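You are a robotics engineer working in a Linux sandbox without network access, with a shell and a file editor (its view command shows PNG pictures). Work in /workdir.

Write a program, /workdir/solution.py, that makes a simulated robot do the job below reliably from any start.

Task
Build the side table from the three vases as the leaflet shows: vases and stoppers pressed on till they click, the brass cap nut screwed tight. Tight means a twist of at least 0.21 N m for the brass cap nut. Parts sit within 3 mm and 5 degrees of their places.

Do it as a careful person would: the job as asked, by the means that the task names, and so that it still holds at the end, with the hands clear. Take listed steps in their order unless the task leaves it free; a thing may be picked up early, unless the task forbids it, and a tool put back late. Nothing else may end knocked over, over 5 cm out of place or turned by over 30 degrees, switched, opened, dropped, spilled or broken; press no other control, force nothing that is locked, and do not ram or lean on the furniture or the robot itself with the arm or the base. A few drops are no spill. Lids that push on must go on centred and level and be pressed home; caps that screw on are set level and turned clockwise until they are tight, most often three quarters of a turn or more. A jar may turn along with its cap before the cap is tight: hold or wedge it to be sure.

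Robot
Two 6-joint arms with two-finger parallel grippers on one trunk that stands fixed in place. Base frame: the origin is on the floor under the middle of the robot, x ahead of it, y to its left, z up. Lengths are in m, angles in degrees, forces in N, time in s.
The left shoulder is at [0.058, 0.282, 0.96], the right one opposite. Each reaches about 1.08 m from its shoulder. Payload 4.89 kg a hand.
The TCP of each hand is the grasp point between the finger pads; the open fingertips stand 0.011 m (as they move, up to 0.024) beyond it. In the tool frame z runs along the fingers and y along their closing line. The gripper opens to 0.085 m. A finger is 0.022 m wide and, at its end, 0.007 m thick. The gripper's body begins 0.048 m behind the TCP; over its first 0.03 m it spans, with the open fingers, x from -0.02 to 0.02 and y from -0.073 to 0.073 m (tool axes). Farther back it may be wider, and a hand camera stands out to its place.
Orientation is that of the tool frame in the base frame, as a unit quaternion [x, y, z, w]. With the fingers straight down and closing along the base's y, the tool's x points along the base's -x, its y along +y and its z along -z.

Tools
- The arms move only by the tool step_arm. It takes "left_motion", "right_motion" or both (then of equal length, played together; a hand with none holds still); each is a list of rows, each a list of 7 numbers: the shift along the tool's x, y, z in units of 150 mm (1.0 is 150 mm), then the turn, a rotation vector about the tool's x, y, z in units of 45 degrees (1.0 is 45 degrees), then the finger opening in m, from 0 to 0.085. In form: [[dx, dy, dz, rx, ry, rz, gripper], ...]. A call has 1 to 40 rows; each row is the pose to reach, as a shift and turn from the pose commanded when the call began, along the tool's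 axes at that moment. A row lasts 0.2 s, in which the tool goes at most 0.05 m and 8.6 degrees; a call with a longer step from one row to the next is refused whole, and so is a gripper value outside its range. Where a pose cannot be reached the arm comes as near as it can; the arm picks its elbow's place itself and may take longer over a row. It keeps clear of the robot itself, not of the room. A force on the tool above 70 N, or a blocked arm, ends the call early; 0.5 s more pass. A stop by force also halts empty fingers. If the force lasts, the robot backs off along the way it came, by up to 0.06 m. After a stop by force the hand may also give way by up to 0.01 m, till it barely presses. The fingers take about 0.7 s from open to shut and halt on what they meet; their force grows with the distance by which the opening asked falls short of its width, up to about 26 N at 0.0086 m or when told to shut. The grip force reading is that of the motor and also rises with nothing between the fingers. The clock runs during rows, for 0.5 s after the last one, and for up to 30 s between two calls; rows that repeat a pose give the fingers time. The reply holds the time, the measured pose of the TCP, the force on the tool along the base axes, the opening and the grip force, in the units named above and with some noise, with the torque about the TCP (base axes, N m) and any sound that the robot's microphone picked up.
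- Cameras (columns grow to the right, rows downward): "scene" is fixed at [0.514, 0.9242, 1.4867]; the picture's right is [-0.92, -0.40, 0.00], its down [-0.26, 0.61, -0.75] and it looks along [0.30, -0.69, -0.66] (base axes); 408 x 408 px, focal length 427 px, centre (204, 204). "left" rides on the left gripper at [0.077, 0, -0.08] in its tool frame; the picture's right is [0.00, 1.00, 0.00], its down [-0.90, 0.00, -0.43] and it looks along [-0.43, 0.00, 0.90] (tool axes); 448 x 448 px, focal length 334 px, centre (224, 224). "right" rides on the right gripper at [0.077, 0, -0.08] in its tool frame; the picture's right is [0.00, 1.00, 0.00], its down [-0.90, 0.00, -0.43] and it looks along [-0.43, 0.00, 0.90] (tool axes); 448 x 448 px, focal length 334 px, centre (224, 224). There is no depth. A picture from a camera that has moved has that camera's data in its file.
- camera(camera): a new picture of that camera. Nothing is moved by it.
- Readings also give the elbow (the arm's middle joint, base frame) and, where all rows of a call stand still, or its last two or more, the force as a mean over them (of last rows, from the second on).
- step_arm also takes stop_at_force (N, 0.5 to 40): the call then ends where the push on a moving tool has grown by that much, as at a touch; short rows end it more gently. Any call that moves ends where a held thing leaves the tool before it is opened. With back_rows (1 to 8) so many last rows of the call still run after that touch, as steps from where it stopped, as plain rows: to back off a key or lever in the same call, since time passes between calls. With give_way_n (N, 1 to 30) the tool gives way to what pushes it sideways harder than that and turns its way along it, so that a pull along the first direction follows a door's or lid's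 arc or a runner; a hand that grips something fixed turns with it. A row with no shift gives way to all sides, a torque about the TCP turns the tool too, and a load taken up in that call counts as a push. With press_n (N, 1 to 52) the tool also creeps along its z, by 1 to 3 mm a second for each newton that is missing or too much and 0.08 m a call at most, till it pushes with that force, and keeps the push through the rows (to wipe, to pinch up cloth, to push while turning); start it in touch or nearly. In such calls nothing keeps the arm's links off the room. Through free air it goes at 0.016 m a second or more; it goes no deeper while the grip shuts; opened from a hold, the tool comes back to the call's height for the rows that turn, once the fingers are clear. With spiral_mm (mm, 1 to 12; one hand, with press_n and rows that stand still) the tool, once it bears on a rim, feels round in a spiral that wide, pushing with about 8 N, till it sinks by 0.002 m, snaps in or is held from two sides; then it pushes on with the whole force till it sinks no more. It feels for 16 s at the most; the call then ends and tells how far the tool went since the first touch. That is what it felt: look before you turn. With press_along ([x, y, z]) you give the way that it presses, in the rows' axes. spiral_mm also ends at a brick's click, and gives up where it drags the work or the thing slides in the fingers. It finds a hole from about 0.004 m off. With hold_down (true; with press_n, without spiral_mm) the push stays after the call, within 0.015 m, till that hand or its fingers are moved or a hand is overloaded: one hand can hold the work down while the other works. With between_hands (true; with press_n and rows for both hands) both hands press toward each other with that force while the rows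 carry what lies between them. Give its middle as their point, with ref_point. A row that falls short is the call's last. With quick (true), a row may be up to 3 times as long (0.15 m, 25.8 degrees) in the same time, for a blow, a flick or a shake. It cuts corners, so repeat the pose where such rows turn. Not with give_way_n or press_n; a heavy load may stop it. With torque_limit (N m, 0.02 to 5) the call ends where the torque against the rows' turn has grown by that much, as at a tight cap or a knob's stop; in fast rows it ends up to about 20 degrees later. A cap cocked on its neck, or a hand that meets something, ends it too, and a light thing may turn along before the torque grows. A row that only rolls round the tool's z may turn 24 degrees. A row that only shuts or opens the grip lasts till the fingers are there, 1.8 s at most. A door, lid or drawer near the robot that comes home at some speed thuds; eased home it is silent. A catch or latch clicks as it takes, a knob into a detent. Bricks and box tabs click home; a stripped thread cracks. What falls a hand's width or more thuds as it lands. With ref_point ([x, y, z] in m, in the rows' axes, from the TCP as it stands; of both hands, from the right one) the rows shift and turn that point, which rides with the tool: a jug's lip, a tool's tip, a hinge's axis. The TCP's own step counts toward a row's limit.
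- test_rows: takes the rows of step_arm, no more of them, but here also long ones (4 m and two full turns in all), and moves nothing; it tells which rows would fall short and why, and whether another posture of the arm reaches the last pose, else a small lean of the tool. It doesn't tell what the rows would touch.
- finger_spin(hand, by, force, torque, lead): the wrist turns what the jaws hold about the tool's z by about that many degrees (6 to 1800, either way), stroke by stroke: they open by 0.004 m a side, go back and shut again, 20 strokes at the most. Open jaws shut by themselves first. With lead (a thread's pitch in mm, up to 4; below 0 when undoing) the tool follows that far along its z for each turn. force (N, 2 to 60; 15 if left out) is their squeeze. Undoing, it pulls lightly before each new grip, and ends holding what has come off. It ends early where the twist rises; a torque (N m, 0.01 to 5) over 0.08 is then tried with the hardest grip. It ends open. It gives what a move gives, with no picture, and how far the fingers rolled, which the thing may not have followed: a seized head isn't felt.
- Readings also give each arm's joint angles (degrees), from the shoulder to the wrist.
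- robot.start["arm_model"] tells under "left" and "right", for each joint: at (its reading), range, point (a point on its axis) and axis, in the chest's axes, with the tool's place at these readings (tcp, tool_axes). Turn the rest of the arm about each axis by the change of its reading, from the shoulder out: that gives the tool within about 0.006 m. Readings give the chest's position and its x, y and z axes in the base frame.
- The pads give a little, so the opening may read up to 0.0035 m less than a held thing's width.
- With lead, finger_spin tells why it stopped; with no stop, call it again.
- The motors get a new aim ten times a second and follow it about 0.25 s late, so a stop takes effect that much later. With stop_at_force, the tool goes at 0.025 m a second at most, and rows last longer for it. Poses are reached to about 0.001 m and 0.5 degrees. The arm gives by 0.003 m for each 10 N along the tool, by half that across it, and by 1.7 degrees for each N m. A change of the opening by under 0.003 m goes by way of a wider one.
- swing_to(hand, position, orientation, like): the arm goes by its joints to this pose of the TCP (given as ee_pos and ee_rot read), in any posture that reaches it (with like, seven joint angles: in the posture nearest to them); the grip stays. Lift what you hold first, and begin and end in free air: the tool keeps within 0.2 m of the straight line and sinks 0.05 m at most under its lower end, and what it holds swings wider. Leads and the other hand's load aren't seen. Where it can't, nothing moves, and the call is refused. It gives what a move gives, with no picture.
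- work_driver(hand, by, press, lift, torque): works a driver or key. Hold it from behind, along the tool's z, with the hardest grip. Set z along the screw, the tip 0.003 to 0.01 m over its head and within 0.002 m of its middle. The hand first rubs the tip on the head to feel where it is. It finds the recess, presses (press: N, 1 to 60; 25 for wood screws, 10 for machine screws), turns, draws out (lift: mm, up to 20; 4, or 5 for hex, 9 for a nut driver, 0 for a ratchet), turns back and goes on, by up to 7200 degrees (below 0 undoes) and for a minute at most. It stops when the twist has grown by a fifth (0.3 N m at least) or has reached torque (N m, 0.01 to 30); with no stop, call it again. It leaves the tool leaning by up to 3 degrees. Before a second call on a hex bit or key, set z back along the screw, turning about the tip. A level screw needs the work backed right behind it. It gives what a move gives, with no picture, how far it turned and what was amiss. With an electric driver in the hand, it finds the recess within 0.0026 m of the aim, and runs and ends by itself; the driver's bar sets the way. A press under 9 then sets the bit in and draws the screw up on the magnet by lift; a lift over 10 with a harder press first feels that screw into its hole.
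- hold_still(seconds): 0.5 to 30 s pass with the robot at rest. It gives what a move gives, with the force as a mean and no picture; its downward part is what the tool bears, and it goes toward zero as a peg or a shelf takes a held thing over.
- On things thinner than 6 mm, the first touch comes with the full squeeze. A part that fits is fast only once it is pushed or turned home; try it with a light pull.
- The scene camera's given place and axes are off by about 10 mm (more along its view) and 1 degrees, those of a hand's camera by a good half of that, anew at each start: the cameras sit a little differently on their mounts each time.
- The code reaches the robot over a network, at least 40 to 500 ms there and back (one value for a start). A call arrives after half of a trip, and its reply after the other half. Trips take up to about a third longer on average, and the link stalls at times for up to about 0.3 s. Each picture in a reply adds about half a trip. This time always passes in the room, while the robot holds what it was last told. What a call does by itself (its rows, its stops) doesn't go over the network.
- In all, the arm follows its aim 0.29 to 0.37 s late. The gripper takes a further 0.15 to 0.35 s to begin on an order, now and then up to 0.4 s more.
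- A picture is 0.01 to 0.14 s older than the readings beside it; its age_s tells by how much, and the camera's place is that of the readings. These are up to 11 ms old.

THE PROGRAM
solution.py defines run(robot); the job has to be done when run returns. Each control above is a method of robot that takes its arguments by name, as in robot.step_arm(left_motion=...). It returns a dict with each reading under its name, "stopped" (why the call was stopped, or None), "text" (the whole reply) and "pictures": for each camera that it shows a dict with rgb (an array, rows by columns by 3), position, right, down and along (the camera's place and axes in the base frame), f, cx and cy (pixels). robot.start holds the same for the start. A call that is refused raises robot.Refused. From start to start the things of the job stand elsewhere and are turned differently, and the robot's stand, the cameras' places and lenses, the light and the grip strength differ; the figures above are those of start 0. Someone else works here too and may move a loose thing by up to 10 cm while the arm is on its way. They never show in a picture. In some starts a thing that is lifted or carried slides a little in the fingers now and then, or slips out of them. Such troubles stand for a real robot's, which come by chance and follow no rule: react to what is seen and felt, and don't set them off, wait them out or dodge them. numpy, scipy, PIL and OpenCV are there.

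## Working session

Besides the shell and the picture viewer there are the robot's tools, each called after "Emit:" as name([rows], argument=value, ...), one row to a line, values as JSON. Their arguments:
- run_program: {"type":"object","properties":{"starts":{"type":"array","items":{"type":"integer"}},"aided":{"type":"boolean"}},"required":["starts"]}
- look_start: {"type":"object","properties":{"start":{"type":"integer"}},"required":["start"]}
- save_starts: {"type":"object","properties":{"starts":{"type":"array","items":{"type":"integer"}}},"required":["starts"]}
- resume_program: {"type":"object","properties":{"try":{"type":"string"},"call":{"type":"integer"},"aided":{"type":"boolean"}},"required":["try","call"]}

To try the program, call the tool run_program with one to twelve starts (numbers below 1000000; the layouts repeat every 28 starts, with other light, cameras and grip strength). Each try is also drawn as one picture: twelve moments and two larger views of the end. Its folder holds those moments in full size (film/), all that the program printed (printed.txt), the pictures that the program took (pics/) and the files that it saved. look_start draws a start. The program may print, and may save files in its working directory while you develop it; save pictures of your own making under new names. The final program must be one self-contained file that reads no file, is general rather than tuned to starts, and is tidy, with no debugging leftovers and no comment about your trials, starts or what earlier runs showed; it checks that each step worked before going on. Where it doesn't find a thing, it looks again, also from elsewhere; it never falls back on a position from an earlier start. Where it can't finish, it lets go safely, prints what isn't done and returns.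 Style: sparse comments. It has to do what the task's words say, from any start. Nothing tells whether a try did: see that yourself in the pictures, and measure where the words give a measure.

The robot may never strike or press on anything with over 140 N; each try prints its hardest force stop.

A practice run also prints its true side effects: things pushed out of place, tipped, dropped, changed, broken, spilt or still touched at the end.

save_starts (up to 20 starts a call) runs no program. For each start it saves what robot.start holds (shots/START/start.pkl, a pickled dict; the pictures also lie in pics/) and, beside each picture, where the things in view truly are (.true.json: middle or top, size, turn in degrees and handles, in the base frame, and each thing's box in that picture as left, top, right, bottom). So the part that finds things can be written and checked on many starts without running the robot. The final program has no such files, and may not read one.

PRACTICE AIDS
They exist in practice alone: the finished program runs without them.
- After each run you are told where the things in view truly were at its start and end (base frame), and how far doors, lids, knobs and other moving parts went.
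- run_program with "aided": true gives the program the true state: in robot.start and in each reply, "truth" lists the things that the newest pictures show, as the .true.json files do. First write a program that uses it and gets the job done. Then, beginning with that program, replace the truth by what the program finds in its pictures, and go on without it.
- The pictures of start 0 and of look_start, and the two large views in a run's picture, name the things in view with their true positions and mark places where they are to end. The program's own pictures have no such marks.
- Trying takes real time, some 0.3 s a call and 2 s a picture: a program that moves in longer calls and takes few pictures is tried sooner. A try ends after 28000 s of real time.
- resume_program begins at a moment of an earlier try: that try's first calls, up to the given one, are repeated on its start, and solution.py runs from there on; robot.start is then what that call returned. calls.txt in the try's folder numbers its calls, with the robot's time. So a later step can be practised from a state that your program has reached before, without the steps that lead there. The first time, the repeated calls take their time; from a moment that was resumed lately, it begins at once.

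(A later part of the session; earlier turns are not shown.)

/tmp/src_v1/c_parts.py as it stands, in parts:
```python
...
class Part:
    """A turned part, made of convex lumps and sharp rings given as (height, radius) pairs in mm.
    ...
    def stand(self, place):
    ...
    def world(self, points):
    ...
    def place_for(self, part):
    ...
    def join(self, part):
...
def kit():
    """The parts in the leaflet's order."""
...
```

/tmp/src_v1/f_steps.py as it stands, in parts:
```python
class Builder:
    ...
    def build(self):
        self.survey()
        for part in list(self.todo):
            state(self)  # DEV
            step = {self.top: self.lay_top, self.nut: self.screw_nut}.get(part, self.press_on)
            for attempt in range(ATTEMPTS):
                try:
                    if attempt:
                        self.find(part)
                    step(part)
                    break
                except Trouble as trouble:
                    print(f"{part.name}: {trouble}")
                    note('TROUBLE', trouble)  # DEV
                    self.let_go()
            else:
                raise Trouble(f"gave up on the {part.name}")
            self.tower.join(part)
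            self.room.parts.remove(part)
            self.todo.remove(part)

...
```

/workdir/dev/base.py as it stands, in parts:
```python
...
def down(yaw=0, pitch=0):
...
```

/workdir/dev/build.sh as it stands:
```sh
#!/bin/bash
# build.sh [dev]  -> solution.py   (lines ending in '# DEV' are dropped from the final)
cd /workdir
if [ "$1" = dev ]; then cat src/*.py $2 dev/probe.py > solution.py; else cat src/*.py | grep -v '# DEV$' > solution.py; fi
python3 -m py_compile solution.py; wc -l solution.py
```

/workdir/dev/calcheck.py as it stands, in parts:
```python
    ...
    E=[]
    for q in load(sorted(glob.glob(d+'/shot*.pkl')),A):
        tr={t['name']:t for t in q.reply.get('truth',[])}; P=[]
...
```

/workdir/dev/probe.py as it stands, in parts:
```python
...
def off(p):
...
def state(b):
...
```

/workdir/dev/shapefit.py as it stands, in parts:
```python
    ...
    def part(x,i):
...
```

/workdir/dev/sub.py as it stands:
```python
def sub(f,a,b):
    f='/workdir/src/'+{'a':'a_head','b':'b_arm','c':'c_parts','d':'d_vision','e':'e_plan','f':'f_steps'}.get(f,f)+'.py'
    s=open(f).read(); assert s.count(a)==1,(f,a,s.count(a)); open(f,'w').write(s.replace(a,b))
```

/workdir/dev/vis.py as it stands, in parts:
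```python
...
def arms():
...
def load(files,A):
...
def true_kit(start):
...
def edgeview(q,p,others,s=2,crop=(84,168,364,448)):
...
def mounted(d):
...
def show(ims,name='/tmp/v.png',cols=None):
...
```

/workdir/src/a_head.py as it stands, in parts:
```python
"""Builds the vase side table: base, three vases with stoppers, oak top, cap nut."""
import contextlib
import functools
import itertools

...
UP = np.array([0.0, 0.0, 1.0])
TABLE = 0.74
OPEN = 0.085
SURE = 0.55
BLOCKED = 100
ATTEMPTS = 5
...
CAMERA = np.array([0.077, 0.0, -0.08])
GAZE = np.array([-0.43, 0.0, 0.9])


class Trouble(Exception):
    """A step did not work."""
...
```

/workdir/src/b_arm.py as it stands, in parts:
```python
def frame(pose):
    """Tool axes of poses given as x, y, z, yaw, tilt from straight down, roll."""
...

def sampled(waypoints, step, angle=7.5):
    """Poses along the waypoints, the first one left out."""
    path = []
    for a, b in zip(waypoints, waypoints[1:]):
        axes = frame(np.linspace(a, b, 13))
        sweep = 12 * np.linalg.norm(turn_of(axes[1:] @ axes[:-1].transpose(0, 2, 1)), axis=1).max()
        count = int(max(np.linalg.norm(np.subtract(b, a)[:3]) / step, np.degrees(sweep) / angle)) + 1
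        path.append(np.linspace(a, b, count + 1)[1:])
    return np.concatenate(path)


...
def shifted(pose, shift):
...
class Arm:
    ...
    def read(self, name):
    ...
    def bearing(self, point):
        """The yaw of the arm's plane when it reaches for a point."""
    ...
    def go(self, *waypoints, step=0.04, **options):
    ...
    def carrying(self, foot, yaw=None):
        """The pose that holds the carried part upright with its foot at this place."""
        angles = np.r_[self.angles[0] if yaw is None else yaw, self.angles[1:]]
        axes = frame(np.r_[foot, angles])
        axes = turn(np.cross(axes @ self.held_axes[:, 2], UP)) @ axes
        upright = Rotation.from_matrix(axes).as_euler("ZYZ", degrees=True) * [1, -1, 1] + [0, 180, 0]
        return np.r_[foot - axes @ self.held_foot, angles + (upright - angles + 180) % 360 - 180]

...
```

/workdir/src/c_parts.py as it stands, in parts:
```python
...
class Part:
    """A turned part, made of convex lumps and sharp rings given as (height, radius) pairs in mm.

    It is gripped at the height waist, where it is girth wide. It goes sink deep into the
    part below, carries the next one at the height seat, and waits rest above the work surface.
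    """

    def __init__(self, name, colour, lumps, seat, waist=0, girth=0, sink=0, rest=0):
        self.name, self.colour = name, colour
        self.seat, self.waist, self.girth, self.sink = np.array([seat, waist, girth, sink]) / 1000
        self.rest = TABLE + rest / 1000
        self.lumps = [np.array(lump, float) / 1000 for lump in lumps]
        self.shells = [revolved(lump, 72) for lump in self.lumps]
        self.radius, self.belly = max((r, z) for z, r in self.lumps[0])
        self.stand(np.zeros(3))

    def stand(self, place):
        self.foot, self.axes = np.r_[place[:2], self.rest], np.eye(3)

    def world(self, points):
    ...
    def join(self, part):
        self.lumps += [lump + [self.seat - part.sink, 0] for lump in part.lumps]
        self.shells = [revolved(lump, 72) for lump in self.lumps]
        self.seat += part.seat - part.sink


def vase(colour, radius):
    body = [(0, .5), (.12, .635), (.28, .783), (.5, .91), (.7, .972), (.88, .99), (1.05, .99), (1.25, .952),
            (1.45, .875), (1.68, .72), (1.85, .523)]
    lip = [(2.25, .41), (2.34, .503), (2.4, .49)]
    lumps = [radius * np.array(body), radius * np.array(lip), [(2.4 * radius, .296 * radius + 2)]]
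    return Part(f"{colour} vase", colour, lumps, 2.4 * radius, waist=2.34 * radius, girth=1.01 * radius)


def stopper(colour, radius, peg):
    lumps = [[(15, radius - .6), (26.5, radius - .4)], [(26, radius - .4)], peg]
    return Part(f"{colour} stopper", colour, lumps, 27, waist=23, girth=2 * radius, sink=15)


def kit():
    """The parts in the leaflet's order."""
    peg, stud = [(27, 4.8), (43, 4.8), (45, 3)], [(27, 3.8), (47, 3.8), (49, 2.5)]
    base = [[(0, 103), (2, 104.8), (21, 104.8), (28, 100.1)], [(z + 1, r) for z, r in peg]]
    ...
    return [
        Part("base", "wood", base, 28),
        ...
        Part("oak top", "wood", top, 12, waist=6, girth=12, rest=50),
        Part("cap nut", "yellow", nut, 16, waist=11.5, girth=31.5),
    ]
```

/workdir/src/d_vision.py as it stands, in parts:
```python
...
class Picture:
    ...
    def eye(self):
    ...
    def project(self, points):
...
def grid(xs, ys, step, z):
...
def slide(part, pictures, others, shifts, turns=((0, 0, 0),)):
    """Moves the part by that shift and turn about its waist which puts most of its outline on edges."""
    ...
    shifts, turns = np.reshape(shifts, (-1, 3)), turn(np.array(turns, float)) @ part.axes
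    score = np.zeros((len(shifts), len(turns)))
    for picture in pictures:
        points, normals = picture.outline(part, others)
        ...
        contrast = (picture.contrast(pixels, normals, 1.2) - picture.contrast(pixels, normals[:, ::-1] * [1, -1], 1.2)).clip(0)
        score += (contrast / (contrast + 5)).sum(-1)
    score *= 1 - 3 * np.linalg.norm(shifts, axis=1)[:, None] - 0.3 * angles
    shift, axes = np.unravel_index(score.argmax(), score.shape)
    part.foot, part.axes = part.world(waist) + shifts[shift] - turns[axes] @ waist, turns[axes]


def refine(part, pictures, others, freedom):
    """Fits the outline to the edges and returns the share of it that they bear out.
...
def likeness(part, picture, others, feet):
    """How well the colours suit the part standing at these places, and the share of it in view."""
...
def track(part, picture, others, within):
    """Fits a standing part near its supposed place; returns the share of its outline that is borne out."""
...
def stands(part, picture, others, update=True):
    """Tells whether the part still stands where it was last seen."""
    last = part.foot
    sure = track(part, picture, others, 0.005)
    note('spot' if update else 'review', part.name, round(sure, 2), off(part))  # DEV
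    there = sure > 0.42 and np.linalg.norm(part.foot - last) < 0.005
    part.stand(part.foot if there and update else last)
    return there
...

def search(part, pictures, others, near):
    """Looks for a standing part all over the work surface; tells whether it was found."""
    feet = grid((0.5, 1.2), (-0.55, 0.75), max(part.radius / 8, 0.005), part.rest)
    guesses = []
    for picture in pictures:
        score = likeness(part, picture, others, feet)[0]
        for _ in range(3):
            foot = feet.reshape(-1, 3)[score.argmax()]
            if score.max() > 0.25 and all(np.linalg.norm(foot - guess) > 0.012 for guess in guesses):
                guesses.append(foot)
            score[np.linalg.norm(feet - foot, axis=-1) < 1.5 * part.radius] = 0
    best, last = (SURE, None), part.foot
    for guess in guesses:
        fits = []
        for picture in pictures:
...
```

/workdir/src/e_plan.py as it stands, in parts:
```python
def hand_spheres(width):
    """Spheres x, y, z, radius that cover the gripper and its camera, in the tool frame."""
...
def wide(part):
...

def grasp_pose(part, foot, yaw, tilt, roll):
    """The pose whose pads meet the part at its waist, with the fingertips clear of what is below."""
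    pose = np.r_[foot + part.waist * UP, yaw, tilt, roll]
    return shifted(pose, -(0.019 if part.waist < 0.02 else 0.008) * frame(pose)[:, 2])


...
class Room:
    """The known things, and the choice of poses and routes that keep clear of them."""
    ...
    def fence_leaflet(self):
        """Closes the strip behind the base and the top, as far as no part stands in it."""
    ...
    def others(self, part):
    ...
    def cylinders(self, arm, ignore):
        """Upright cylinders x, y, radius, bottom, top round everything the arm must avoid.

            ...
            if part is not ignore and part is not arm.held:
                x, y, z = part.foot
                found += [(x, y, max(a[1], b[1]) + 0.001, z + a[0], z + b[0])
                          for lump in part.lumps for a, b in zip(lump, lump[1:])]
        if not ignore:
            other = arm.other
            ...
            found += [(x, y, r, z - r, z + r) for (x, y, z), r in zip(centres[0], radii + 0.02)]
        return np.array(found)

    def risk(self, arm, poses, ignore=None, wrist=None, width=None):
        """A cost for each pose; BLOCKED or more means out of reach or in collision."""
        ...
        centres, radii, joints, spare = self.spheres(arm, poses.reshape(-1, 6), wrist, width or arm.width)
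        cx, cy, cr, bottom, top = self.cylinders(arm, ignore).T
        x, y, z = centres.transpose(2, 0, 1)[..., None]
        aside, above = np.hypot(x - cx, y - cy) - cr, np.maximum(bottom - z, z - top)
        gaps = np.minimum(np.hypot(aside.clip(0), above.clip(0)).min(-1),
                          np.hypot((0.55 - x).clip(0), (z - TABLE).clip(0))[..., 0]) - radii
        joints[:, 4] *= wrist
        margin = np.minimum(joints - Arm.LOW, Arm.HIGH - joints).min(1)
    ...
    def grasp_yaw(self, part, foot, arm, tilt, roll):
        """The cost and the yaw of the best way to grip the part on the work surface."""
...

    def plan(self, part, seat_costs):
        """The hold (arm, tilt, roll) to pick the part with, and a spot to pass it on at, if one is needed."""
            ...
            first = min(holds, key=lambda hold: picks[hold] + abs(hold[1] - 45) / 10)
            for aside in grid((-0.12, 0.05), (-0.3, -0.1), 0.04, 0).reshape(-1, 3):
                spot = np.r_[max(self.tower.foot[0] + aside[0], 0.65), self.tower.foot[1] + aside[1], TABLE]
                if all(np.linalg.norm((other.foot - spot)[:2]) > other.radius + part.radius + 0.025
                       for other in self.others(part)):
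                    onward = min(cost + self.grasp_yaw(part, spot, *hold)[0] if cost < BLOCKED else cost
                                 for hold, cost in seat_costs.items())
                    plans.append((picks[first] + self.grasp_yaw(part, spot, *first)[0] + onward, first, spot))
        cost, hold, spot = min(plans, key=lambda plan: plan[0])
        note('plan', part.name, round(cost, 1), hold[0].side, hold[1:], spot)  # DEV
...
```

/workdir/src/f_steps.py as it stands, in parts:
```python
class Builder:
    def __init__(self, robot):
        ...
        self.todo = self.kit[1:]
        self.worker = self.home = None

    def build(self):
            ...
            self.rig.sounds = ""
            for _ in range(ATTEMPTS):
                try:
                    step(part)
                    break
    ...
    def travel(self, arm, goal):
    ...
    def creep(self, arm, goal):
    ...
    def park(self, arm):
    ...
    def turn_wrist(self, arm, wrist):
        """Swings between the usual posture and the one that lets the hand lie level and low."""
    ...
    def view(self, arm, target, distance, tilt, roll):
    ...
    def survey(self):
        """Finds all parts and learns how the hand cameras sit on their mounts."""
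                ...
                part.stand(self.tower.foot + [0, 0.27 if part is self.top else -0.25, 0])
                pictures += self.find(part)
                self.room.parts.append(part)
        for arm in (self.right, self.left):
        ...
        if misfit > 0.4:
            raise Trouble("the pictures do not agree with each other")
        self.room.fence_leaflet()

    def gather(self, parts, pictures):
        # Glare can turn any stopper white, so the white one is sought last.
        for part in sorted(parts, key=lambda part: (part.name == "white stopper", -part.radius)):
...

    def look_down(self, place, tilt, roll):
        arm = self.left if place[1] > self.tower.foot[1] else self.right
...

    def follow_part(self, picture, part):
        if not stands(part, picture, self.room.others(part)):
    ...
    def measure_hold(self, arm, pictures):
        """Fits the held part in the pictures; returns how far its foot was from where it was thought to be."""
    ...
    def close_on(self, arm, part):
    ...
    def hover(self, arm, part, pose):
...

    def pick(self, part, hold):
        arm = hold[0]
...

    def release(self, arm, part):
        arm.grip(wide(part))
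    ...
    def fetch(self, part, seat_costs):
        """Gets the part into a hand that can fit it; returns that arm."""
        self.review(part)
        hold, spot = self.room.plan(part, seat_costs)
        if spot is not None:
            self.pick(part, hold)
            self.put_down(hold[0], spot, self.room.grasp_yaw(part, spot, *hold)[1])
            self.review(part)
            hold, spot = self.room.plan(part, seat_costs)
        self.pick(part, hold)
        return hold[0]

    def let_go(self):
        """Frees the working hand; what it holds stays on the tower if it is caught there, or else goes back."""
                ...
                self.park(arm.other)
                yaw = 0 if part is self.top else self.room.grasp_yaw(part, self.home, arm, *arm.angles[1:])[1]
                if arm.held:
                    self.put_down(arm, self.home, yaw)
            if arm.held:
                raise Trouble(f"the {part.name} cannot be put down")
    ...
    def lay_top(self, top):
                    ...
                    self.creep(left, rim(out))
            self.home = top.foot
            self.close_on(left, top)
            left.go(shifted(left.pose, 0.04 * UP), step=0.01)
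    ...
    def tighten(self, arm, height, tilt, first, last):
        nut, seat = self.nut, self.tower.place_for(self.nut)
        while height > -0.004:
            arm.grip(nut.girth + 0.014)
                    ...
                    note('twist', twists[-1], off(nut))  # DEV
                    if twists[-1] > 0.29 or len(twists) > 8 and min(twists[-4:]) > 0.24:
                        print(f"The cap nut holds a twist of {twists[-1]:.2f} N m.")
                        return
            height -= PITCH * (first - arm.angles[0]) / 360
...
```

View /tmp/v.png

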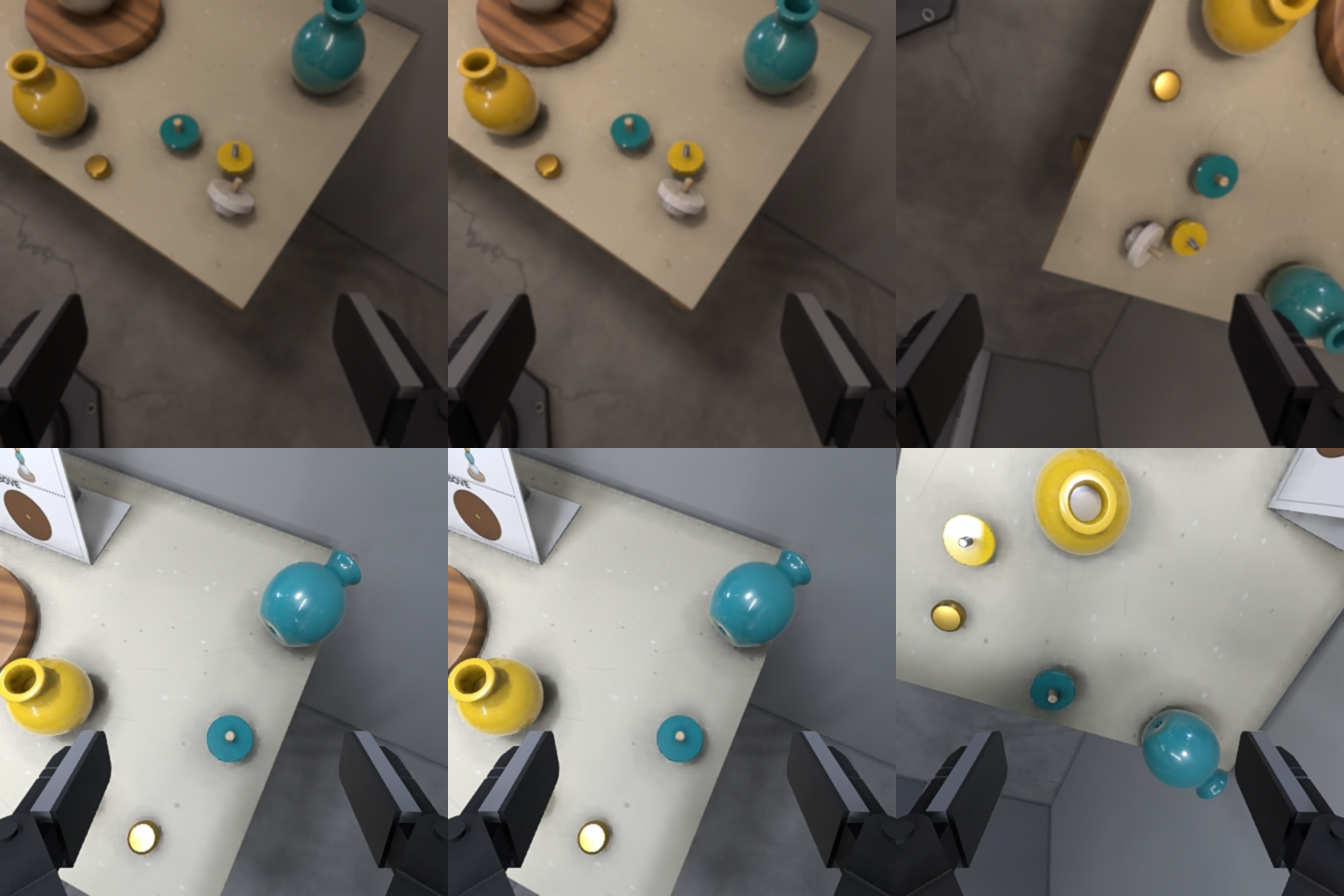

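```bash
cd /workdir; rm -rf /tmp/src_v2; cp -r src /tmp/src_v2; python3 - <<'E'
exec(open('dev/sub.py').read())
sub('b','''def sampled(''','''def angles_of(axes, yaw, roll=0):
    """Yaw, tilt and roll of tool axes, in the form that is nearest to the given yaw and roll."""
    a, b, c = Rotation.from_matrix(axes).as_euler("ZYZ", degrees=True).T
    flips = np.round((a - yaw) / 180)
    a, c = a - 180 * flips, c - 180 * flips
    return np.stack([a, (180 - b) * (-1) ** flips, c - 360 * np.round((c - a + yaw - roll) / 360)], -1)


def leaning(yaw, lean):
    return Rotation.from_euler("ZY", [yaw, lean], degrees=True).as_matrix()


def sampled(''')
sub('b','''        upright = Rotation.from_matrix(axes).as_euler("ZYZ", degrees=True) * [1, -1, 1] + [0, 180, 0]
        return np.r_[foot - axes @ self.held_foot, angles + (upright - angles + 180) % 360 - 180]''',
'''        return np.r_[foot - axes @ self.held_foot, angles_of(axes, angles[0], angles[2])]''')
sub('c','''    part below, carries the next one at the height seat, and waits rest above the work surface.
''','''    part below, carries the next one at the height seat, and waits rest above the work surface.
    After a fall its axis may lean by any of the given angles.
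''')
sub('c','''sink=0, rest=0):
        self.name, self.colour = name, colour
''','''sink=0, rest=0, leans=()):
        self.name, self.colour, self.leans = name, colour, (0, *leans)
''')
sub('c','''    def stand(self, place):
        self.foot, self.axes = np.r_[place[:2], self.rest], np.eye(3)
''','''    def stand(self, place, axes=np.eye(3)):
        lowest = min((shell @ axes[2]).min() for shell in self.shells)
        self.foot, self.axes = np.r_[place[:2] - self.belly * axes[:2, 2], self.rest - lowest], axes

    @property
    def middle(self):
        return self.world(self.belly * UP)

    @property
    def lean(self):
        return np.degrees(np.arccos(self.axes[2, 2].clip(-1, 1)))
''')
sub('c','''[self.seat - part.sink, 0] for lump in part.lumps]''','''[self.seat - part.sink, 0] for lump in part.lumps if lump[0, 0] >= part.sink]''')
sub('c','''waist=2.34 * radius, girth=1.01 * radius)''','''waist=2.34 * radius, girth=1.01 * radius,
                leans=(78, 95, 110))''')
sub('c','''    lumps = [[(15, radius - .6), (26.5, radius - .4)], [(26, radius - .4)], peg]
    return Part(f"{colour} stopper", colour, lumps, 27, waist=23, girth=2 * radius, sink=15)''',
'''    plug = [(0, .55 * radius - 2), (2, .55 * radius), (15, .55 * radius)]
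    lumps = [[(15, radius - .6), (26.5, radius - .4)], [(26, radius - .4)], peg, plug]
    return Part(f"{colour} stopper", colour, lumps, 27, waist=23, girth=2 * radius, sink=15,
                leans=(76 - radius, 90, 87 + 2 * radius))''')
sub('c','''waist=11.5, girth=31.5),''','''waist=11.5, girth=31.5, leans=(90, 180)),''')
sub('d','''    score = np.zeros((len(shifts), len(turns)))
''','''    score, count = np.zeros((len(shifts), len(turns))), 20
''')
sub('d','''        score += (contrast / (contrast + 5)).sum(-1)
''','''        score += (contrast / (contrast + 5)).sum(-1)
        count += len(points)
''')
sub('d',''' - turns[axes] @ waist, turns[axes]
''',''' - turns[axes] @ waist, turns[axes]
    return score.max() / count
''')
sub('d','''    last = part.foot
    sure = track(part, picture, others, 0.005)''','''    last, axes = part.middle, part.axes
    sure = track(part, picture, others, 0.005)''')
sub('d','''np.linalg.norm(part.foot - last) < 0.005
    part.stand(part.foot if there and update else last)''','''np.linalg.norm(part.middle - last) < 0.005
    part.stand(part.middle if there and update else last, axes)''')
sub('d','''def search(part, pictures, others, near):
    """Looks for a standing part all over the work surface; tells whether it was found."""
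    feet = grid((0.5, 1.2), (-0.55, 0.75), max(part.radius / 8, 0.005), part.rest)
    guesses = []
    for picture in pictures:
        score = likeness(part, picture, others, feet)[0]
        for _ in range(3):
            foot = feet.reshape(-1, 3)[score.argmax()]
            if score.max() > 0.25 and all(np.linalg.norm(foot - guess) > 0.012 for guess in guesses):
                guesses.append(foot)
            score[np.linalg.norm(feet - foot, axis=-1) < 1.5 * part.radius] = 0
    best, last = (SURE, None), part.foot
    for guess in guesses:
''','''def patches(part, pictures, others):
    """The places on the work surface whose colours suit the part."""
    feet = grid((0.5, 1.2), (-0.55, 0.75), max(part.radius / 8, 0.005), part.rest)
    guesses = []
    for picture in pictures:
        score = likeness(part, picture, others, feet)[0]
        for _ in range(3):
            foot = feet.reshape(-1, 3)[score.argmax()]
            if score.max() > 0.25 and all(np.linalg.norm(foot - guess) > 0.012 for guess in guesses):
                guesses.append(foot)
            score[np.linalg.norm(feet - foot, axis=-1) < 1.5 * part.radius] = 0
    return guesses


def settle(part, pictures, others, places, within):
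    """Finds at which of the places the part rests, and in what way; tells whether it was found."""
    fits = [(SURE, part.middle, part.axes)]
    for place, lean in itertools.product(places, part.leans):
        seen = sorted(pictures, key=lambda picture: likeness(part, picture, others, place)[1])[-2:]
        step = 1.5 * min(np.linalg.norm(place - picture.eye) / picture.focal for picture in seen)
        trials = []
        for yaw in range(0, 360, 10 if lean % 180 else 360):
            part.stand(place, leaning(yaw, lean))
            score = slide(part, seen, others, grid((-within, within), (-within, within), step, 0))
            trials.append((score, part.foot, part.axes))
        slack = 0.05 if lean % 180 else 0
        for _, part.foot, part.axes in sorted(trials, key=lambda trial: trial[0])[-2:]:
            sure = refine(part, seen, others, np.diag([0.01, 0.01, 0.0005, slack, slack, 2 * slack]))
            note('settle', part.name, lean, round(part.lean), round(sure, 2), part.middle)  # DEV
            fits.append((sure - slack, part.middle, part.axes))
    sure, middle, axes = max(fits, key=lambda fit: fit[0])
    part.stand(middle, axes)
    return sure > SURE


def search(part, pictures, others, near):
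    """Looks for a standing part all over the work surface; tells whether it was found."""
    best, last = (SURE, None), part.foot
    for guess in patches(part, pictures, others):
''')
E
cat > dev/lie.py <<'E'
exec(open('/workdir/dev/vis.py').read())
def note(*a): print(*a)
ims=[]
for d,lo,k in (('runs/026_start21',81,2),('runs/024_start10',99,3)):
    A,K=mounted(d)
    for p in K[1:k]: K[0].join(p)
    fs=[f for f in sorted(glob.glob(d+'/shot*.pkl')) if int(f[-7:-4])>=lo][:2]
    Q=load(fs,A); p=K[k]; others=[K[0]]+K[k+1:]
    t=time.time(); pl=patches(p,Q,others); print(pl); print(settle(p,Q,others,pl,0.02),p.middle,p.lean,time.time()-t)
    for q in Q:
        u,v=q.project(p.middle).astype(int).clip(70,378); ims.append(edgeview(q,p,others,3,(u-70,v-70,u+70,v+70)))
show(ims,cols=4)
E
python3 dev/lie.py
```

```text
[array([ 0.68, -0.23,  0.74])]
settle white stopper 0 0 0.32 [ 0.68 -0.23  0.77]
settle white stopper 47 47 0.8 [ 0.68 -0.23  0.77]
settle white stopper 47 47 0.82 [ 0.68 -0.23  0.77]
settle white stopper 90 91 0.29 [ 0.67 -0.23  0.77]
settle white stopper 90 89 0.27 [ 0.68 -0.23  0.77]
settle white stopper 145 143 0.23 [ 0.68 -0.23  0.76]
settle white stopper 145 143 0.25 [ 0.68 -0.23  0.76]
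True [ 0.68 -0.23  0.77] 47.01485118915099 1.6788444519042969
[array([ 0.96, -0.28,  0.74]), array([ 1.03, -0.27,  0.74]), array([ 1.03, -0.28,  0.74])]
settle teal vase 0 0 0.38 [ 0.96 -0.28  0.79]
settle teal vase 78 76 0.74 [ 0.96 -0.28  0.79]
settle teal vase 78 76 0.73 [ 0.96 -0.28  0.79]
settle teal vase 95 93 0.52 [ 0.96 -0.28  0.79]
settle teal vase 95 93 0.6 [ 0.96 -0.28  0.79]
settle teal vase 110 108 0.62 [ 0.96 -0.28  0.79]
settle teal vase 110 108 0.64 [ 0.96 -0.28  0.78]
settle teal vase 0 0 0.07 [ 1.01 -0.28  0.79]
settle teal vase 78 79 0.07 [ 1.01 -0.28  0.79]
settle teal vase 78 79 0.07 [ 1.01 -0.28  0.79]
settle teal vase 95 96 0.07 [ 1.03 -0.28  0.79]
settle teal vase 95 95 0.05 [ 1.04 -0.28  0.79]
settle teal vase 110 109 0.07 [ 1.01 -0.28  0.79]
settle teal vase 110 109 0.07 [ 1.01 -0.28  0.79]
settle teal vase 0 0 0.07 [ 1.01 -0.28  0.79]
settle teal vase 78 77 0.06 [ 1.02 -0.27  0.79]
settle teal vase 78 78 0.07 [ 1.03 -0.28  0.79]
settle teal vase 95 93 0.09 [ 1.   -0.28  0.79]
settle teal vase 95 95 0.04 [ 1.03 -0.28  0.79]
settle teal vase 110 109 0.08 [ 1.01 -0.28  0.79]
settle teal vase 110 109 0.08 [ 1.01 -0.28  0.79]
True [ 0.96 -0.28  0.79] 75.73993136130116 6.34219217300415
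```

View /tmp/v.png

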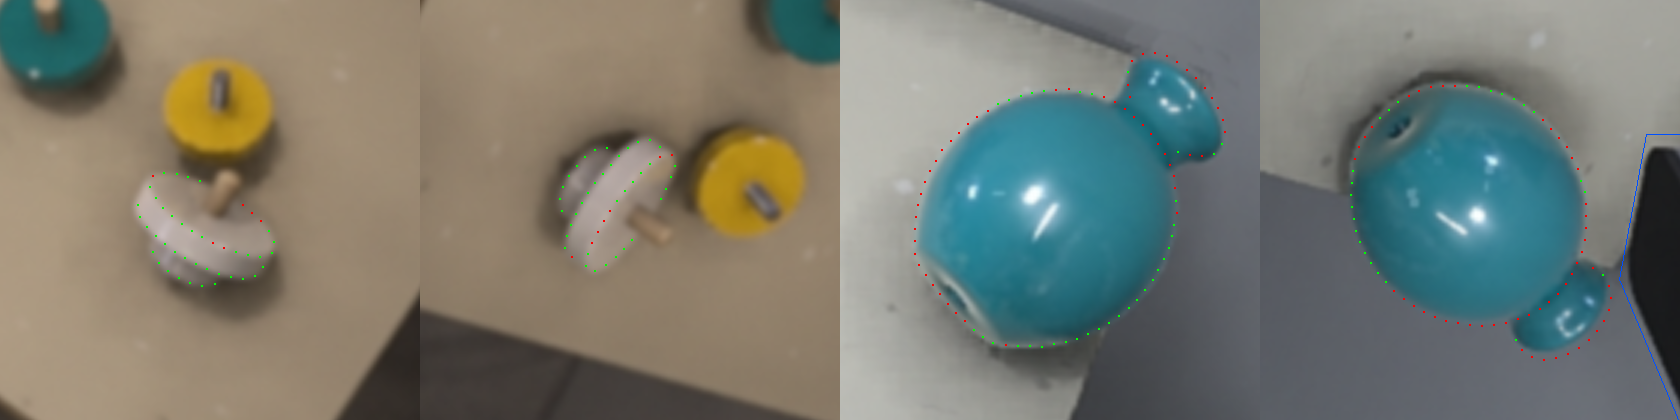

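```bash
cd /workdir; python3 - <<'E'
exec(open('dev/sub.py').read())
sub('d','''    last, axes = part.middle, part.axes
    sure = track(part, picture, others, 0.005)''','''    foot, axes, middle = part.foot, part.axes, part.middle
    sure = track(part, picture, others, 0.005)''')
sub('d','''    there = sure > 0.42 and np.linalg.norm(part.middle - last) < 0.005
    part.stand(part.middle if there and update else last, axes)''','''    shift = (part.middle - middle) * [1, 1, 0]
    there = sure > 0.42 and np.linalg.norm(shift) < 0.005
    part.foot, part.axes = foot + (there and update) * shift, axes''')
sub('d','''"""Tells whether the part still stands where it was last seen."""''','''"""Tells whether the part is still where it was last seen."""''')
sub('d','''    fits = [(SURE, part.middle, part.axes)]''','''    fits = [(SURE, part.foot, part.axes)]''')
sub('d','''fits.append((sure - slack, part.middle, part.axes))
    sure, middle, axes = max(fits, key=lambda fit: fit[0])
    part.stand(middle, axes)
''','''fits.append((sure - slack, part.foot, part.axes))
    sure, part.foot, part.axes = max(fits, key=lambda fit: fit[0])
''')
sub('d','''np.diag([0.01, 0.01, 0.0005, slack, slack, 2 * slack])''','''np.diag([0.01, 0.01, slack / 50, slack, slack, 2 * slack])''')
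sub('c','''    @property
    def lean(self):''','''    @property
    def handle(self):
        """The point for the finger pads to meet at."""
        x, y, z = self.world(self.waist * UP)
        return np.array([x, y, max(z, TABLE + 0.0115)])

    @property
    def lean(self):''')
sub('e','''def grasp_pose(part, foot, yaw, tilt, roll):
    """The pose whose pads meet the part at its waist, with the fingertips clear of what is below."""
    pose = np.r_[foot + part.waist * UP, yaw, tilt, roll]
    return shifted(pose, -(0.019 if part.waist < 0.02 else 0.008) * frame(pose)[:, 2])
''','''def setback(part):
    """How far the TCP stays behind the part's waist, so that the fingertips clear what is below."""
    return 0.019 if part.waist < 0.02 else 0.008


def grasp_pose(part, foot, yaw, tilt, roll):
    pose = np.r_[foot + part.waist * UP, yaw, tilt, roll]
    return shifted(pose, -setback(part) * frame(pose)[:, 2])


def poses_about(arm, part, handle, axes):
    """The poses with these tool axes that grip the part at a handle point."""
    return np.c_[handle - setback(part) * axes[:, :, 2], angles_of(axes, arm.bearing(handle))]


def slices(part, foot):
    """Cylinders x, y, radius, bottom, top round the part standing upright."""
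    x, y, z = foot
    return [(x, y, max(a[1], b[1]) + 0.001, z + a[0], z + b[0]) for lump in part.lumps for a, b in zip(lump, lump[1:])]


def bound(points):
    middle = (points.min(0) + points.max(0))[:2] / 2
    return *middle, np.linalg.norm(points[:, :2] - middle, axis=1).max(), points[:, 2].min(), points[:, 2].max()


def distances(points, cylinders):
    cx, cy, radius, bottom, top = np.transpose(cylinders)
    x, y, z = np.moveaxis(points, -1, 0)[..., None]
    aside, above = np.hypot(x - cx, y - cy) - radius, np.maximum(bottom - z, z - top)
    return np.hypot(aside.clip(0), above.clip(0)).min(-1)
''')
sub('e','''                x, y, z = part.foot
                found += [(x, y, max(a[1], b[1]) + 0.001, z + a[0], z + b[0])
                          for lump in part.lumps for a, b in zip(lump, lump[1:])]
''','''                found += [bound(part.world(shell)) for shell in part.shells] if part.lean > 10 else slices(part, part.foot)
''')
sub('e','''        return np.array(found)
''','''        return found
''')
sub('e','''"""Upright cylinders x, y, radius, bottom, top round everything the arm must avoid.''','''"""Upright cylinders round everything the arm must avoid.''')
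sub('e','''        cx, cy, cr, bottom, top = self.cylinders(arm, ignore).T
        x, y, z = centres.transpose(2, 0, 1)[..., None]
        aside, above = np.hypot(x - cx, y - cy) - cr, np.maximum(bottom - z, z - top)
        gaps = np.minimum(np.hypot(aside.clip(0), above.clip(0)).min(-1),
                          np.hypot((0.55 - x).clip(0), (z - TABLE).clip(0))[..., 0]) - radii
''','''        table = np.hypot((0.55 - centres[..., 0]).clip(0), (centres[..., 2] - TABLE).clip(0))
        gaps = np.minimum(distances(centres, self.cylinders(arm, ignore)), table) - radii
''')
sub('e','''    def plan(self, part, seat_costs):''','''    def spots(self, part):
        """Free places for the part on the work surface."""
        x, y = self.tower.foot[:2]
        spots = [part.home, *grid((max(x - 0.12, 0.65), x + 0.05), (y - 0.3, y - 0.1), 0.04, TABLE).reshape(-1, 3)]
        return [spot for spot in spots
                if all(np.linalg.norm((other.middle - spot)[:2]) > other.radius + part.radius + 0.025 * (spot is not part.home)
                       for other in self.others(part))]

    def landing(self, arm, part, hold, spots, lean):
        """The cost and the best pose for setting the part down at this lean; hold gives the tool's axes in the part's."""
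        poses = []
        for spot in spots:
            for yaw in arm.bearing(spot) + np.array([0, 180] if lean else [0]):
                resting = copy.copy(part)
                resting.stand(spot, leaning(yaw, lean))
                poses += list(poses_about(arm, part, resting.handle + 0.003 * UP, resting.axes @ SPINS @ hold))
        if not poses:
            raise Trouble(f"there is no room for the {part.name}")
        raised = [shifted(pose, 0.05 * UP) for pose in poses]
        costs = self.risk(arm, [poses, raised], part, 1, wide(part)).sum(0)
        costs += 3 * np.linalg.norm((poses - arm.pose) * [1, 1, 1, .003, .003, .003], axis=1) * bool(arm.held)
        return costs.min(), poses[costs.argmin()]

    def righting(self, part):
        """The arm and the angles to pick a fallen part with, and the least lean at which they can set it down."""
        hand, picks = hand_spheres(wide(part)), []
        for arm, tilt, roll in itertools.product(self.arms, np.arange(7.5, 175, 7.5), (0, 180)):
            upright = grasp_pose(part, np.zeros(3), 0, tilt, roll)
            hold = frame(upright)
            if (distances(upright[:3] + hand[:, :3] @ hold.T, slices(part, np.zeros(3))) > hand[:, 3]).all():
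                axes = part.axes @ SPINS @ hold
                poses = [poses_about(arm, part, part.handle, axes) + np.c_[shift, 0 * axes[:, 0]]
                         for shift in (0 * axes[:, 0], -0.04 * axes[:, :, 2], -0.09 * axes[:, :, 2], 0 * axes[:, 0] + 0.1 * UP)]
                costs = self.risk(arm, poses, part, 1, wide(part)).sum(0) + 6 * np.abs(axes[:, 2, 1])
                picks.append((costs.min(), arm, poses[0][costs.argmin(), 3:], hold))
        spots = self.spots(part)[::3]
        for lean in [lean for lean in part.leans if lean < part.lean - 30]:
            plans = [(cost + self.landing(arm, part, hold, spots, lean)[0], arm, angles)
                     for cost, arm, angles, hold in picks if cost < BLOCKED]
            cost, arm, angles = min(plans, key=lambda plan: plan[0], default=(BLOCKED, None, None))
            if cost < BLOCKED:
                note('righting', part.name, round(part.lean), lean, round(cost, 1), arm.side, angles)  # DEV
                return arm, angles, lean
        raise Trouble(f"no hand can set the {part.name} upright")

    def plan(self, part, seat_costs):''')
sub('e','''            for aside in grid((-0.12, 0.05), (-0.3, -0.1), 0.04, 0).reshape(-1, 3):
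                spot = np.r_[max(self.tower.foot[0] + aside[0], 0.65), self.tower.foot[1] + aside[1], TABLE]
                if all(np.linalg.norm((other.foot - spot)[:2]) > other.radius + part.radius + 0.025
                       for other in self.others(part)):
                    onward = min(cost + self.grasp_yaw(part, spot, *hold)[0] if cost < BLOCKED else cost
                                 for hold, cost in seat_costs.items())
                    plans.append((picks[first] + self.grasp_yaw(part, spot, *first)[0] + onward, first, spot))
''','''            for spot in self.spots(part):
                onward = min(cost + self.grasp_yaw(part, spot, *hold)[0] if cost < BLOCKED else cost
                             for hold, cost in seat_costs.items())
                plans.append((picks[first] + self.grasp_yaw(part, spot, *first)[0] + onward, first, spot))
''')
sub('a','''import contextlib
''','''import contextlib
import copy
''')
sub('a','''GAZE = np.array([-0.43, 0.0, 0.9])
''','''GAZE = np.array([-0.43, 0.0, 0.9])
SPINS = Rotation.from_rotvec(np.outer(np.arange(0, 360, 15), UP), degrees=True).as_matrix()
''')
sub('c','''        self.stand(np.zeros(3))
''','''        self.stand(np.zeros(3))
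        self.home = self.foot
''')
E
cat > dev/right.py <<'E'
exec(open('/workdir/dev/vis.py').read())
from multiprocessing import Pool
def case(seed):
    rng=np.random.default_rng(seed); s=seed%28; K=true_kit(s); A=arms()
    k=int(rng.choice([1,2,3,4,5,6,8]))
    for p in K[1:k]: K[0].join(p)
    R=Room(list(A.values()),K[0]); R.parts=[K[0]]+K[k:]; R.fence_leaflet(); p=K[k]; p.home=p.foot
    for a in A.values():
        a.rig.readings.update({a.side+'_ee_pos':[.5,.5*a.sign,1.1]})
    for _ in range(100):
        pl=p.foot[:2]+rng.normal(0,.03,2)+[.02,0]
        if all(np.linalg.norm(o.foot[:2]-pl)>o.radius+p.radius+.003 for o in R.others(p)): break
    lean=p.leans[1] if 'vase' in p.name else rng.choice(p.leans[1:]); az=rng.uniform(-180,180); p.stand(pl,leaning(az,lean))
    t=time.time()
    try: a,an,l=R.righting(p); r=(a.side,an.round(),l)
    except Trouble as e: r='FAIL'
    return p.name,lean,round(az),pl,r,round(time.time()-t,1)
if __name__=='__main__':
    with Pool(8) as P: out=P.map(case,range(int(sys.argv[1])))
    import collections
    c=collections.Counter((o[0].split()[1],round(o[1],-1),'FAIL' if o[4]=='FAIL' else round(o[4][2],-1)) for o in out)
    for k in sorted(c,key=str): print(k,c[k])
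    for o in out:
        if o[4]=='FAIL': print(*o)
    print(max(o[5] for o in out))
E
nproc; time python3 dev/right.py 140
```

```text
2
('nut', np.int64(180), 90) 16
('nut', np.int64(90), 0) 8
('stopper', np.int64(130), 0) 1
('stopper', np.int64(130), 50) 7
('stopper', np.int64(140), 'FAIL') 1
('stopper', np.int64(140), 50) 7
('stopper', np.int64(140), 90) 5
('stopper', np.int64(50), 'FAIL') 1
('stopper', np.int64(50), 0) 17
('stopper', np.int64(90), 0) 22
('stopper', np.int64(90), 50) 2
('vase', 80, 'FAIL') 11
('vase', 80, 0) 42
teal vase 78 2 [ 0.94 -0.15] FAIL 1.0
white vase 78 33 [ 0.97 -0.01] FAIL 1.2
white vase 78 54 [ 0.94 -0.05] FAIL 1.0
white stopper 145 73 [ 0.76 -0.25] FAIL 3.3
white vase 78 -65 [ 0.88 -0.01] FAIL 1.0
white vase 78 70 [ 1.05 -0.02] FAIL 0.9
white vase 78 45 [ 0.96 -0.08] FAIL 0.9
yellow stopper 53 156 [0.71 0.07] FAIL 1.7
teal vase 78 28 [ 0.91 -0.2 ] FAIL 1.1
white vase 78 85 [0.91 0.04] FAIL 1.0
white vase 78 40 [1.   0.04] FAIL 0.9
teal vase 78 40 [ 0.99 -0.27] FAIL 1.1
white vase 78 -50 [ 1.02 -0.03] FAIL 0.8
11.7/workdir/src/e_plan.py:209: UserWarning: Gimbal lock detected. Setting third angle to zero since it is not possible to uniquely determine all angles.
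  poses = [poses_about(arm, part, part.handle, axes) + np.c_[shift, 0 * axes[:, 0]]
/workdir/src/e_plan.py:209: UserWarning: Gimbal lock detected. Setting third angle to zero since it is not possible to uniquely determine all angles.
  poses = [poses_about(arm, part, part.handle, axes) + np.c_[shift, 0 * axes[:, 0]]
/workdir/src/e_plan.py:209: UserWarning: Gimbal lock detected. Setting third angle to zero since it is not possible to uniquely determine all angles.
  poses = [poses_about(arm, part, part.handle, axes) + np.c_[shift, 0 * axes[:, 0]]
/workdir/src/e_plan.py:209: UserWarning: Gimbal lock detected. Setting third angle to zero since it is not possible to uniquely determine all angles.
  poses = [poses_about(arm, part, part.handle, axes) + np.c_[shift, 0 * axes[:, 0]]
/workdir/src/e_plan.py:209: UserWarning: Gimbal lock detected. Setting third angle to zero since it is not possible to uniquely determine all angles.
  poses = [poses_about(arm, part, part.handle, axes) + np.c_[shift, 0 * axes[:, 0]]
/workdir/src/e_plan.py:209: UserWarning: Gimbal lock detected. Setting third angle to zero since it is not possible to uniquely determine all angles.
  poses = [poses_about(arm, part, part.handle, axes) + np.c_[shift, 0 * axes[:, 0]]
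/workdir/src/e_plan.py:209: UserWarning: Gimbal lock detected. Setting third angle to zero since it is not possible to uniquely determine all angles.
  poses = [poses_about(arm, part, part.handle, axes) + np.c_[shift, 0 * axes[:, 0]]
/workdir/src/e_plan.py:209: UserWarning: Gimbal lock detected. Setting third angle to zero since it is not possible to uniquely determine all angles.
  poses = [poses_about(arm, part, part.handle, axes) + np.c_[shift, 0 * axes[:, 0]]

real	1m14.235s
user	2m8.959s
sys	0m16.506s
```

```bash
cd /workdir; python3 - <<'E'
exec(open('dev/sub.py').read())
sub('e','np.arange(7.5, 175, 7.5)','np.arange(6.2, 175, 7.5)')
sub('e','''                poses = [poses_about(arm, part, part.handle, axes) + np.c_[shift, 0 * axes[:, 0]]
                         for shift in (0 * axes[:, 0], -0.04 * axes[:, :, 2], -0.09 * axes[:, :, 2], 0 * axes[:, 0] + 0.1 * UP)]
''','''                poses = [poses_about(arm, part, part.handle, axes, back) for back in (0, 0.035, 0.07)]
''')
sub('e','''def poses_about(arm, part, handle, axes):
    """The poses with these tool axes that grip the part at a handle point."""
    return np.c_[handle - setback(part) * axes[:, :, 2],''','''def poses_about(arm, part, handle, axes, back=0):
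    """The poses with these tool axes that grip the part at a handle point."""
    return np.c_[handle - (setback(part) + back) * axes[:, :, 2],''')
sub('f','''                pictures += self.find(part)
''','''                pictures += self.look_for(part, lambda shots: search(part, shots, self.room.parts, part.foot))
''')
sub('f','''            raise Trouble("the pictures do not agree with each other")
        self.room.fence_leaflet()
''','''            raise Trouble("the pictures do not agree with each other")
        for part in self.kit:
            part.home = part.foot
        self.room.fence_leaflet()
''')
s=open('src/f_steps.py').read()
a=s.index('    def look_down('); b=s.index('    def follow_part(')
s=s[:a]+'''    def look_down(self, place, tilt, roll, distance=0.42):
        arm = self.left if place[1] > self.tower.foot[1] else self.right
        self.park(arm.other)
        self.turn_wrist(arm, 1)
        arm.opening = OPEN
        return self.view(arm, np.r_[place[:2], TABLE], distance, tilt, roll if arm.angles[2] > 0 else -roll)

    def look_for(self, part, shows):
        """Takes pictures from one place after another until they show the part; returns them."""
        pictures, last = [], part.middle
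        part.stand(last)
        for aside, tilt, roll in (((0, 0), 45, 180), ((0, 0), 10, 90), ((0, -0.15), 50, 180), ((0, 0.15), 50, 180),
                                  ((-0.12, 0), 10, 90), ((0.1, -0.3), 60, 180), ((0, 0.3), 30, 90)):
            with contextlib.suppress(Trouble):
                pictures.append(self.look_down(last[:2] + aside, tilt, roll))
                if len(pictures) > 1 and shows(pictures):
                    note('found', part.name, round(part.lean), off(part))  # DEV
                    return pictures
        raise Trouble(f"the {part.name} is nowhere to be seen")

    def find(self, part):
        """Finds a part that has moved or fallen, and checks from close by how it rests."""
        others = self.room.others(part)

        def shows(pictures):
            if not settle(part, pictures, others, patches(part, pictures[-2:], others), 0.02):
                return False
            close = [self.look_down(part.middle, *sight, 0.17 + 2.5 * part.radius) for sight in ((20, 90), (50, 180))]
            return settle(part, close, others, [np.r_[part.middle[:2], part.rest]], 0.009)

        self.look_for(part, shows)

    def review(self, part):
        """Checks that the part and its neighbours are where they were, and finds those that are not."""
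        if self.troubled:
            self.find(part)
        picture = self.look_down(part.middle, 45, 180)
        for thing in self.todo:
            others = self.room.others(thing)
            shown = thing is part or likeness(thing, picture, others, thing.foot)[1] > 0.9
            if shown and not stands(thing, picture, others, update=False):
                try:
                    self.find(thing)
                except Trouble:
                    if thing is part:
                        raise

'''+s[b:]
a=s.index('    def pick('); b=s.index('    def release(')
s=s[:a]+'''    def pick(self, part, arm, angles, way):
        """Comes at the part from the given way, grips and lifts it."""
        def pose(share):
            return grasp_pose(part, part.handle - part.waist * UP + share * way, *angles)

        self.hover(arm, part, pose(1))
        self.follow_part(arm.picture(), part)
        for share in (0.5, 0, 0):
            self.creep(arm, pose(share))
            self.follow_part(arm.picture(), part)
            if np.linalg.norm(pose(0)[:3] - arm.place) < 0.0012:
                break
        self.close_on(arm, part)
        arm.go(shifted(arm.pose, 0.03 * UP), step=0.01)

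    def pick_standing(self, part, hold):
        arm, tilt, roll = hold
        part.home = part.foot
        self.pick(part, arm, (self.room.grasp_yaw(part, part.foot, *hold)[1], tilt, roll), 0.09 * UP)

    def put_down(self, arm, pose):
        part = arm.held
        self.travel(arm, shifted(pose, 0.03 * UP))
        arm.go(shifted(pose, -0.012 * UP), step=0.003, stop_at_force=2)
        self.release(arm, part)
        part.stand(part.middle)

    def landing(self, arm, spots, lean=0):
        return self.room.landing(arm, arm.held, arm.held_axes.T, spots, lean)[1]

    def set_upright(self, part):
        """Stands a fallen part up, by way of its side if it lies on its head."""
        for _ in range(3):
            if part.lean > 10:
                arm, angles, lean = self.room.righting(part)
                self.pick(part, arm, angles, -0.07 * frame(np.r_[UP, angles])[:, 2])
                note('lifted', part.lean, off(part))  # DEV
                for _ in range(3):
                    self.travel(arm, shifted(self.landing(arm, self.room.spots(part), lean), 0.04 * UP))
                    note('turned', part.lean, off(part))  # DEV
                    if self.measure_hold(arm, [arm.picture()]) < 0.005:
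                        break
                self.put_down(arm, self.landing(arm, self.room.spots(part), lean))
                self.find(part)
        if part.lean > 10:
            raise Trouble("it does not stand up")

'''+s[b:]
open('src/f_steps.py','w').write(s)
sub('f','''        self.review(part)
        hold, spot = self.room.plan(part, seat_costs)
        if spot is not None:
            self.pick(part, hold)
            self.put_down(hold[0], spot, self.room.grasp_yaw(part, spot, *hold)[1])
            self.review(part)
            hold, spot = self.room.plan(part, seat_costs)
        self.pick(part, hold)
''','''        self.review(part)
        self.set_upright(part)
        hold, spot = self.room.plan(part, seat_costs)
        if spot is not None:
            self.pick_standing(part, hold)
            self.put_down(hold[0], self.landing(hold[0], [spot]))
            self.review(part)
            hold, spot = self.room.plan(part, seat_costs)
        self.pick_standing(part, hold)
''')
sub('f','''                yaw = 0 if part is self.top else self.room.grasp_yaw(part, self.home, arm, *arm.angles[1:])[1]
                if arm.held:
                    self.put_down(arm, self.home, yaw)
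''','''                if arm.held:
                    self.put_down(arm, arm.carrying(part.home, 0) if part is self.top else self.landing(arm, self.room.spots(part)))
''')
sub('f','            self.home = top.foot\n','            top.home = top.foot\n')
sub('f','self.worker = self.home = None','self.worker, self.troubled = None, False')
sub('f','''            for _ in range(ATTEMPTS):
                try:
''','''            for attempt in range(ATTEMPTS):
                self.troubled = attempt > 0
                try:
''')
sub('f','''                    if twists[-1] > 0.29 or len(twists) > 8 and min(twists[-4:]) > 0.24:
                        print(f"The cap nut holds a twist of {twists[-1]:.2f} N m.")
''','''                    held, tries = sum(twists[-3:]) / 3, tries + 1
                    # A weak grip slips on the nut before the ample twist is reached.
                    if held > np.interp(tries, (6, 15, 90), (0.28, 0.245, 0.225)):
                        print(f"The cap nut holds a twist of {held:.2f} N m.")
''')
sub('f','''        nut, seat = self.nut, self.tower.place_for(self.nut)
        while''','''        nut, seat, tries = self.nut, self.tower.place_for(self.nut), 0
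        while''')
E
cat > dev/topple.py <<'E'
def run(robot):
    b = Builder(robot); b.survey(); state(b)
    rng = np.random.default_rng(int(abs(b.tower.foot[0]) * 1e5))
    for k in TOPPLE:
        part = b.kit[k]; b.todo.remove(part); b.todo.insert(0, part); b.troubled = False
        try:
            b.review(part)
            holds = [(b.right, tilt, roll) for tilt in (52, 45, 38) for roll in (180, -180)]
            hold = min(holds, key=lambda h: b.room.grasp_yaw(part, part.foot, *h)[0] - h[1] / 3)
            b.pick_standing(part, hold); arm = hold[0]
            spot = max(b.room.spots(part), key=lambda s: min(np.linalg.norm((o.middle - s)[:2]) - o.radius for o in b.room.others(part)))
            lean = {'vase': 50, 'stopper': 50, 'nut': 80}[part.name.split()[1]]
            rest = copy.copy(part)
            for _ in range(20):
                rest.stand(spot, leaning(rng.uniform(0, 360), lean))
                poses = poses_about(arm, part, rest.handle + 0.012 * UP, rest.axes @ SPINS @ arm.held_axes.T)
                costs = b.room.risk(arm, poses, part, 1, wide(part)) + 50 * np.abs(frame(poses)[:, 2, 1])
                if costs.min() < 25: break
            b.travel(arm, shifted(poses[costs.argmin()], .03 * UP)); b.creep(arm, poses[costs.argmin()])
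            note('DROP', part.name, part.lean, off(part))
            b.release(arm, part)
        except Trouble as t:
            note('TOPPLE FAILED', t); b.let_go()
        b.troubled = True
        for _ in range(3):
            try:
                b.review(part); b.set_upright(part); note('UPRIGHT', part.name, off(part)); break
            except Trouble as t:
                note('TROUBLE', t); b.let_go()
E
echo "TOPPLE = (2, 8, 5, 6, 3, 1)" > /tmp/t.py; dev/build.sh dev "/tmp/t.py dev/topple.py"; python3 dev/right.py 140 2>&1 | grep -v FAIL$
```

```text
1460 solution.py
('nut', np.int64(180), 90) 16
('nut', np.int64(90), 0) 8
('stopper', np.int64(130), 0) 2
('stopper', np.int64(130), 50) 6
('stopper', np.int64(140), 'FAIL') 1
('stopper', np.int64(140), 50) 7
('stopper', np.int64(140), 90) 5
('stopper', np.int64(50), 'FAIL') 1
('stopper', np.int64(50), 0) 17
('stopper', np.int64(90), 0) 22
('stopper', np.int64(90), 50) 2
('vase', 80, 'FAIL') 10
('vase', 80, 0) 43
teal vase 78 2 [ 0.94 -0.15] FAIL 0.9
white vase 78 33 [ 0.97 -0.01] FAIL 0.9
white vase 78 54 [ 0.94 -0.05] FAIL 0.8
white stopper 145 73 [ 0.76 -0.25] FAIL 2.5
white vase 78 -65 [ 0.88 -0.01] FAIL 0.8
white vase 78 70 [ 1.05 -0.02] FAIL 0.8
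white vase 78 45 [ 0.96 -0.08] FAIL 0.8
yellow stopper 53 156 [0.71 0.07] FAIL 1.4
white vase 78 85 [0.91 0.04] FAIL 0.8
white vase 78 40 [1.   0.04] FAIL 0.8
teal vase 78 40 [ 0.99 -0.27] FAIL 0.9
white vase 78 -50 [ 1.02 -0.03] FAIL 0.5
10.9
```

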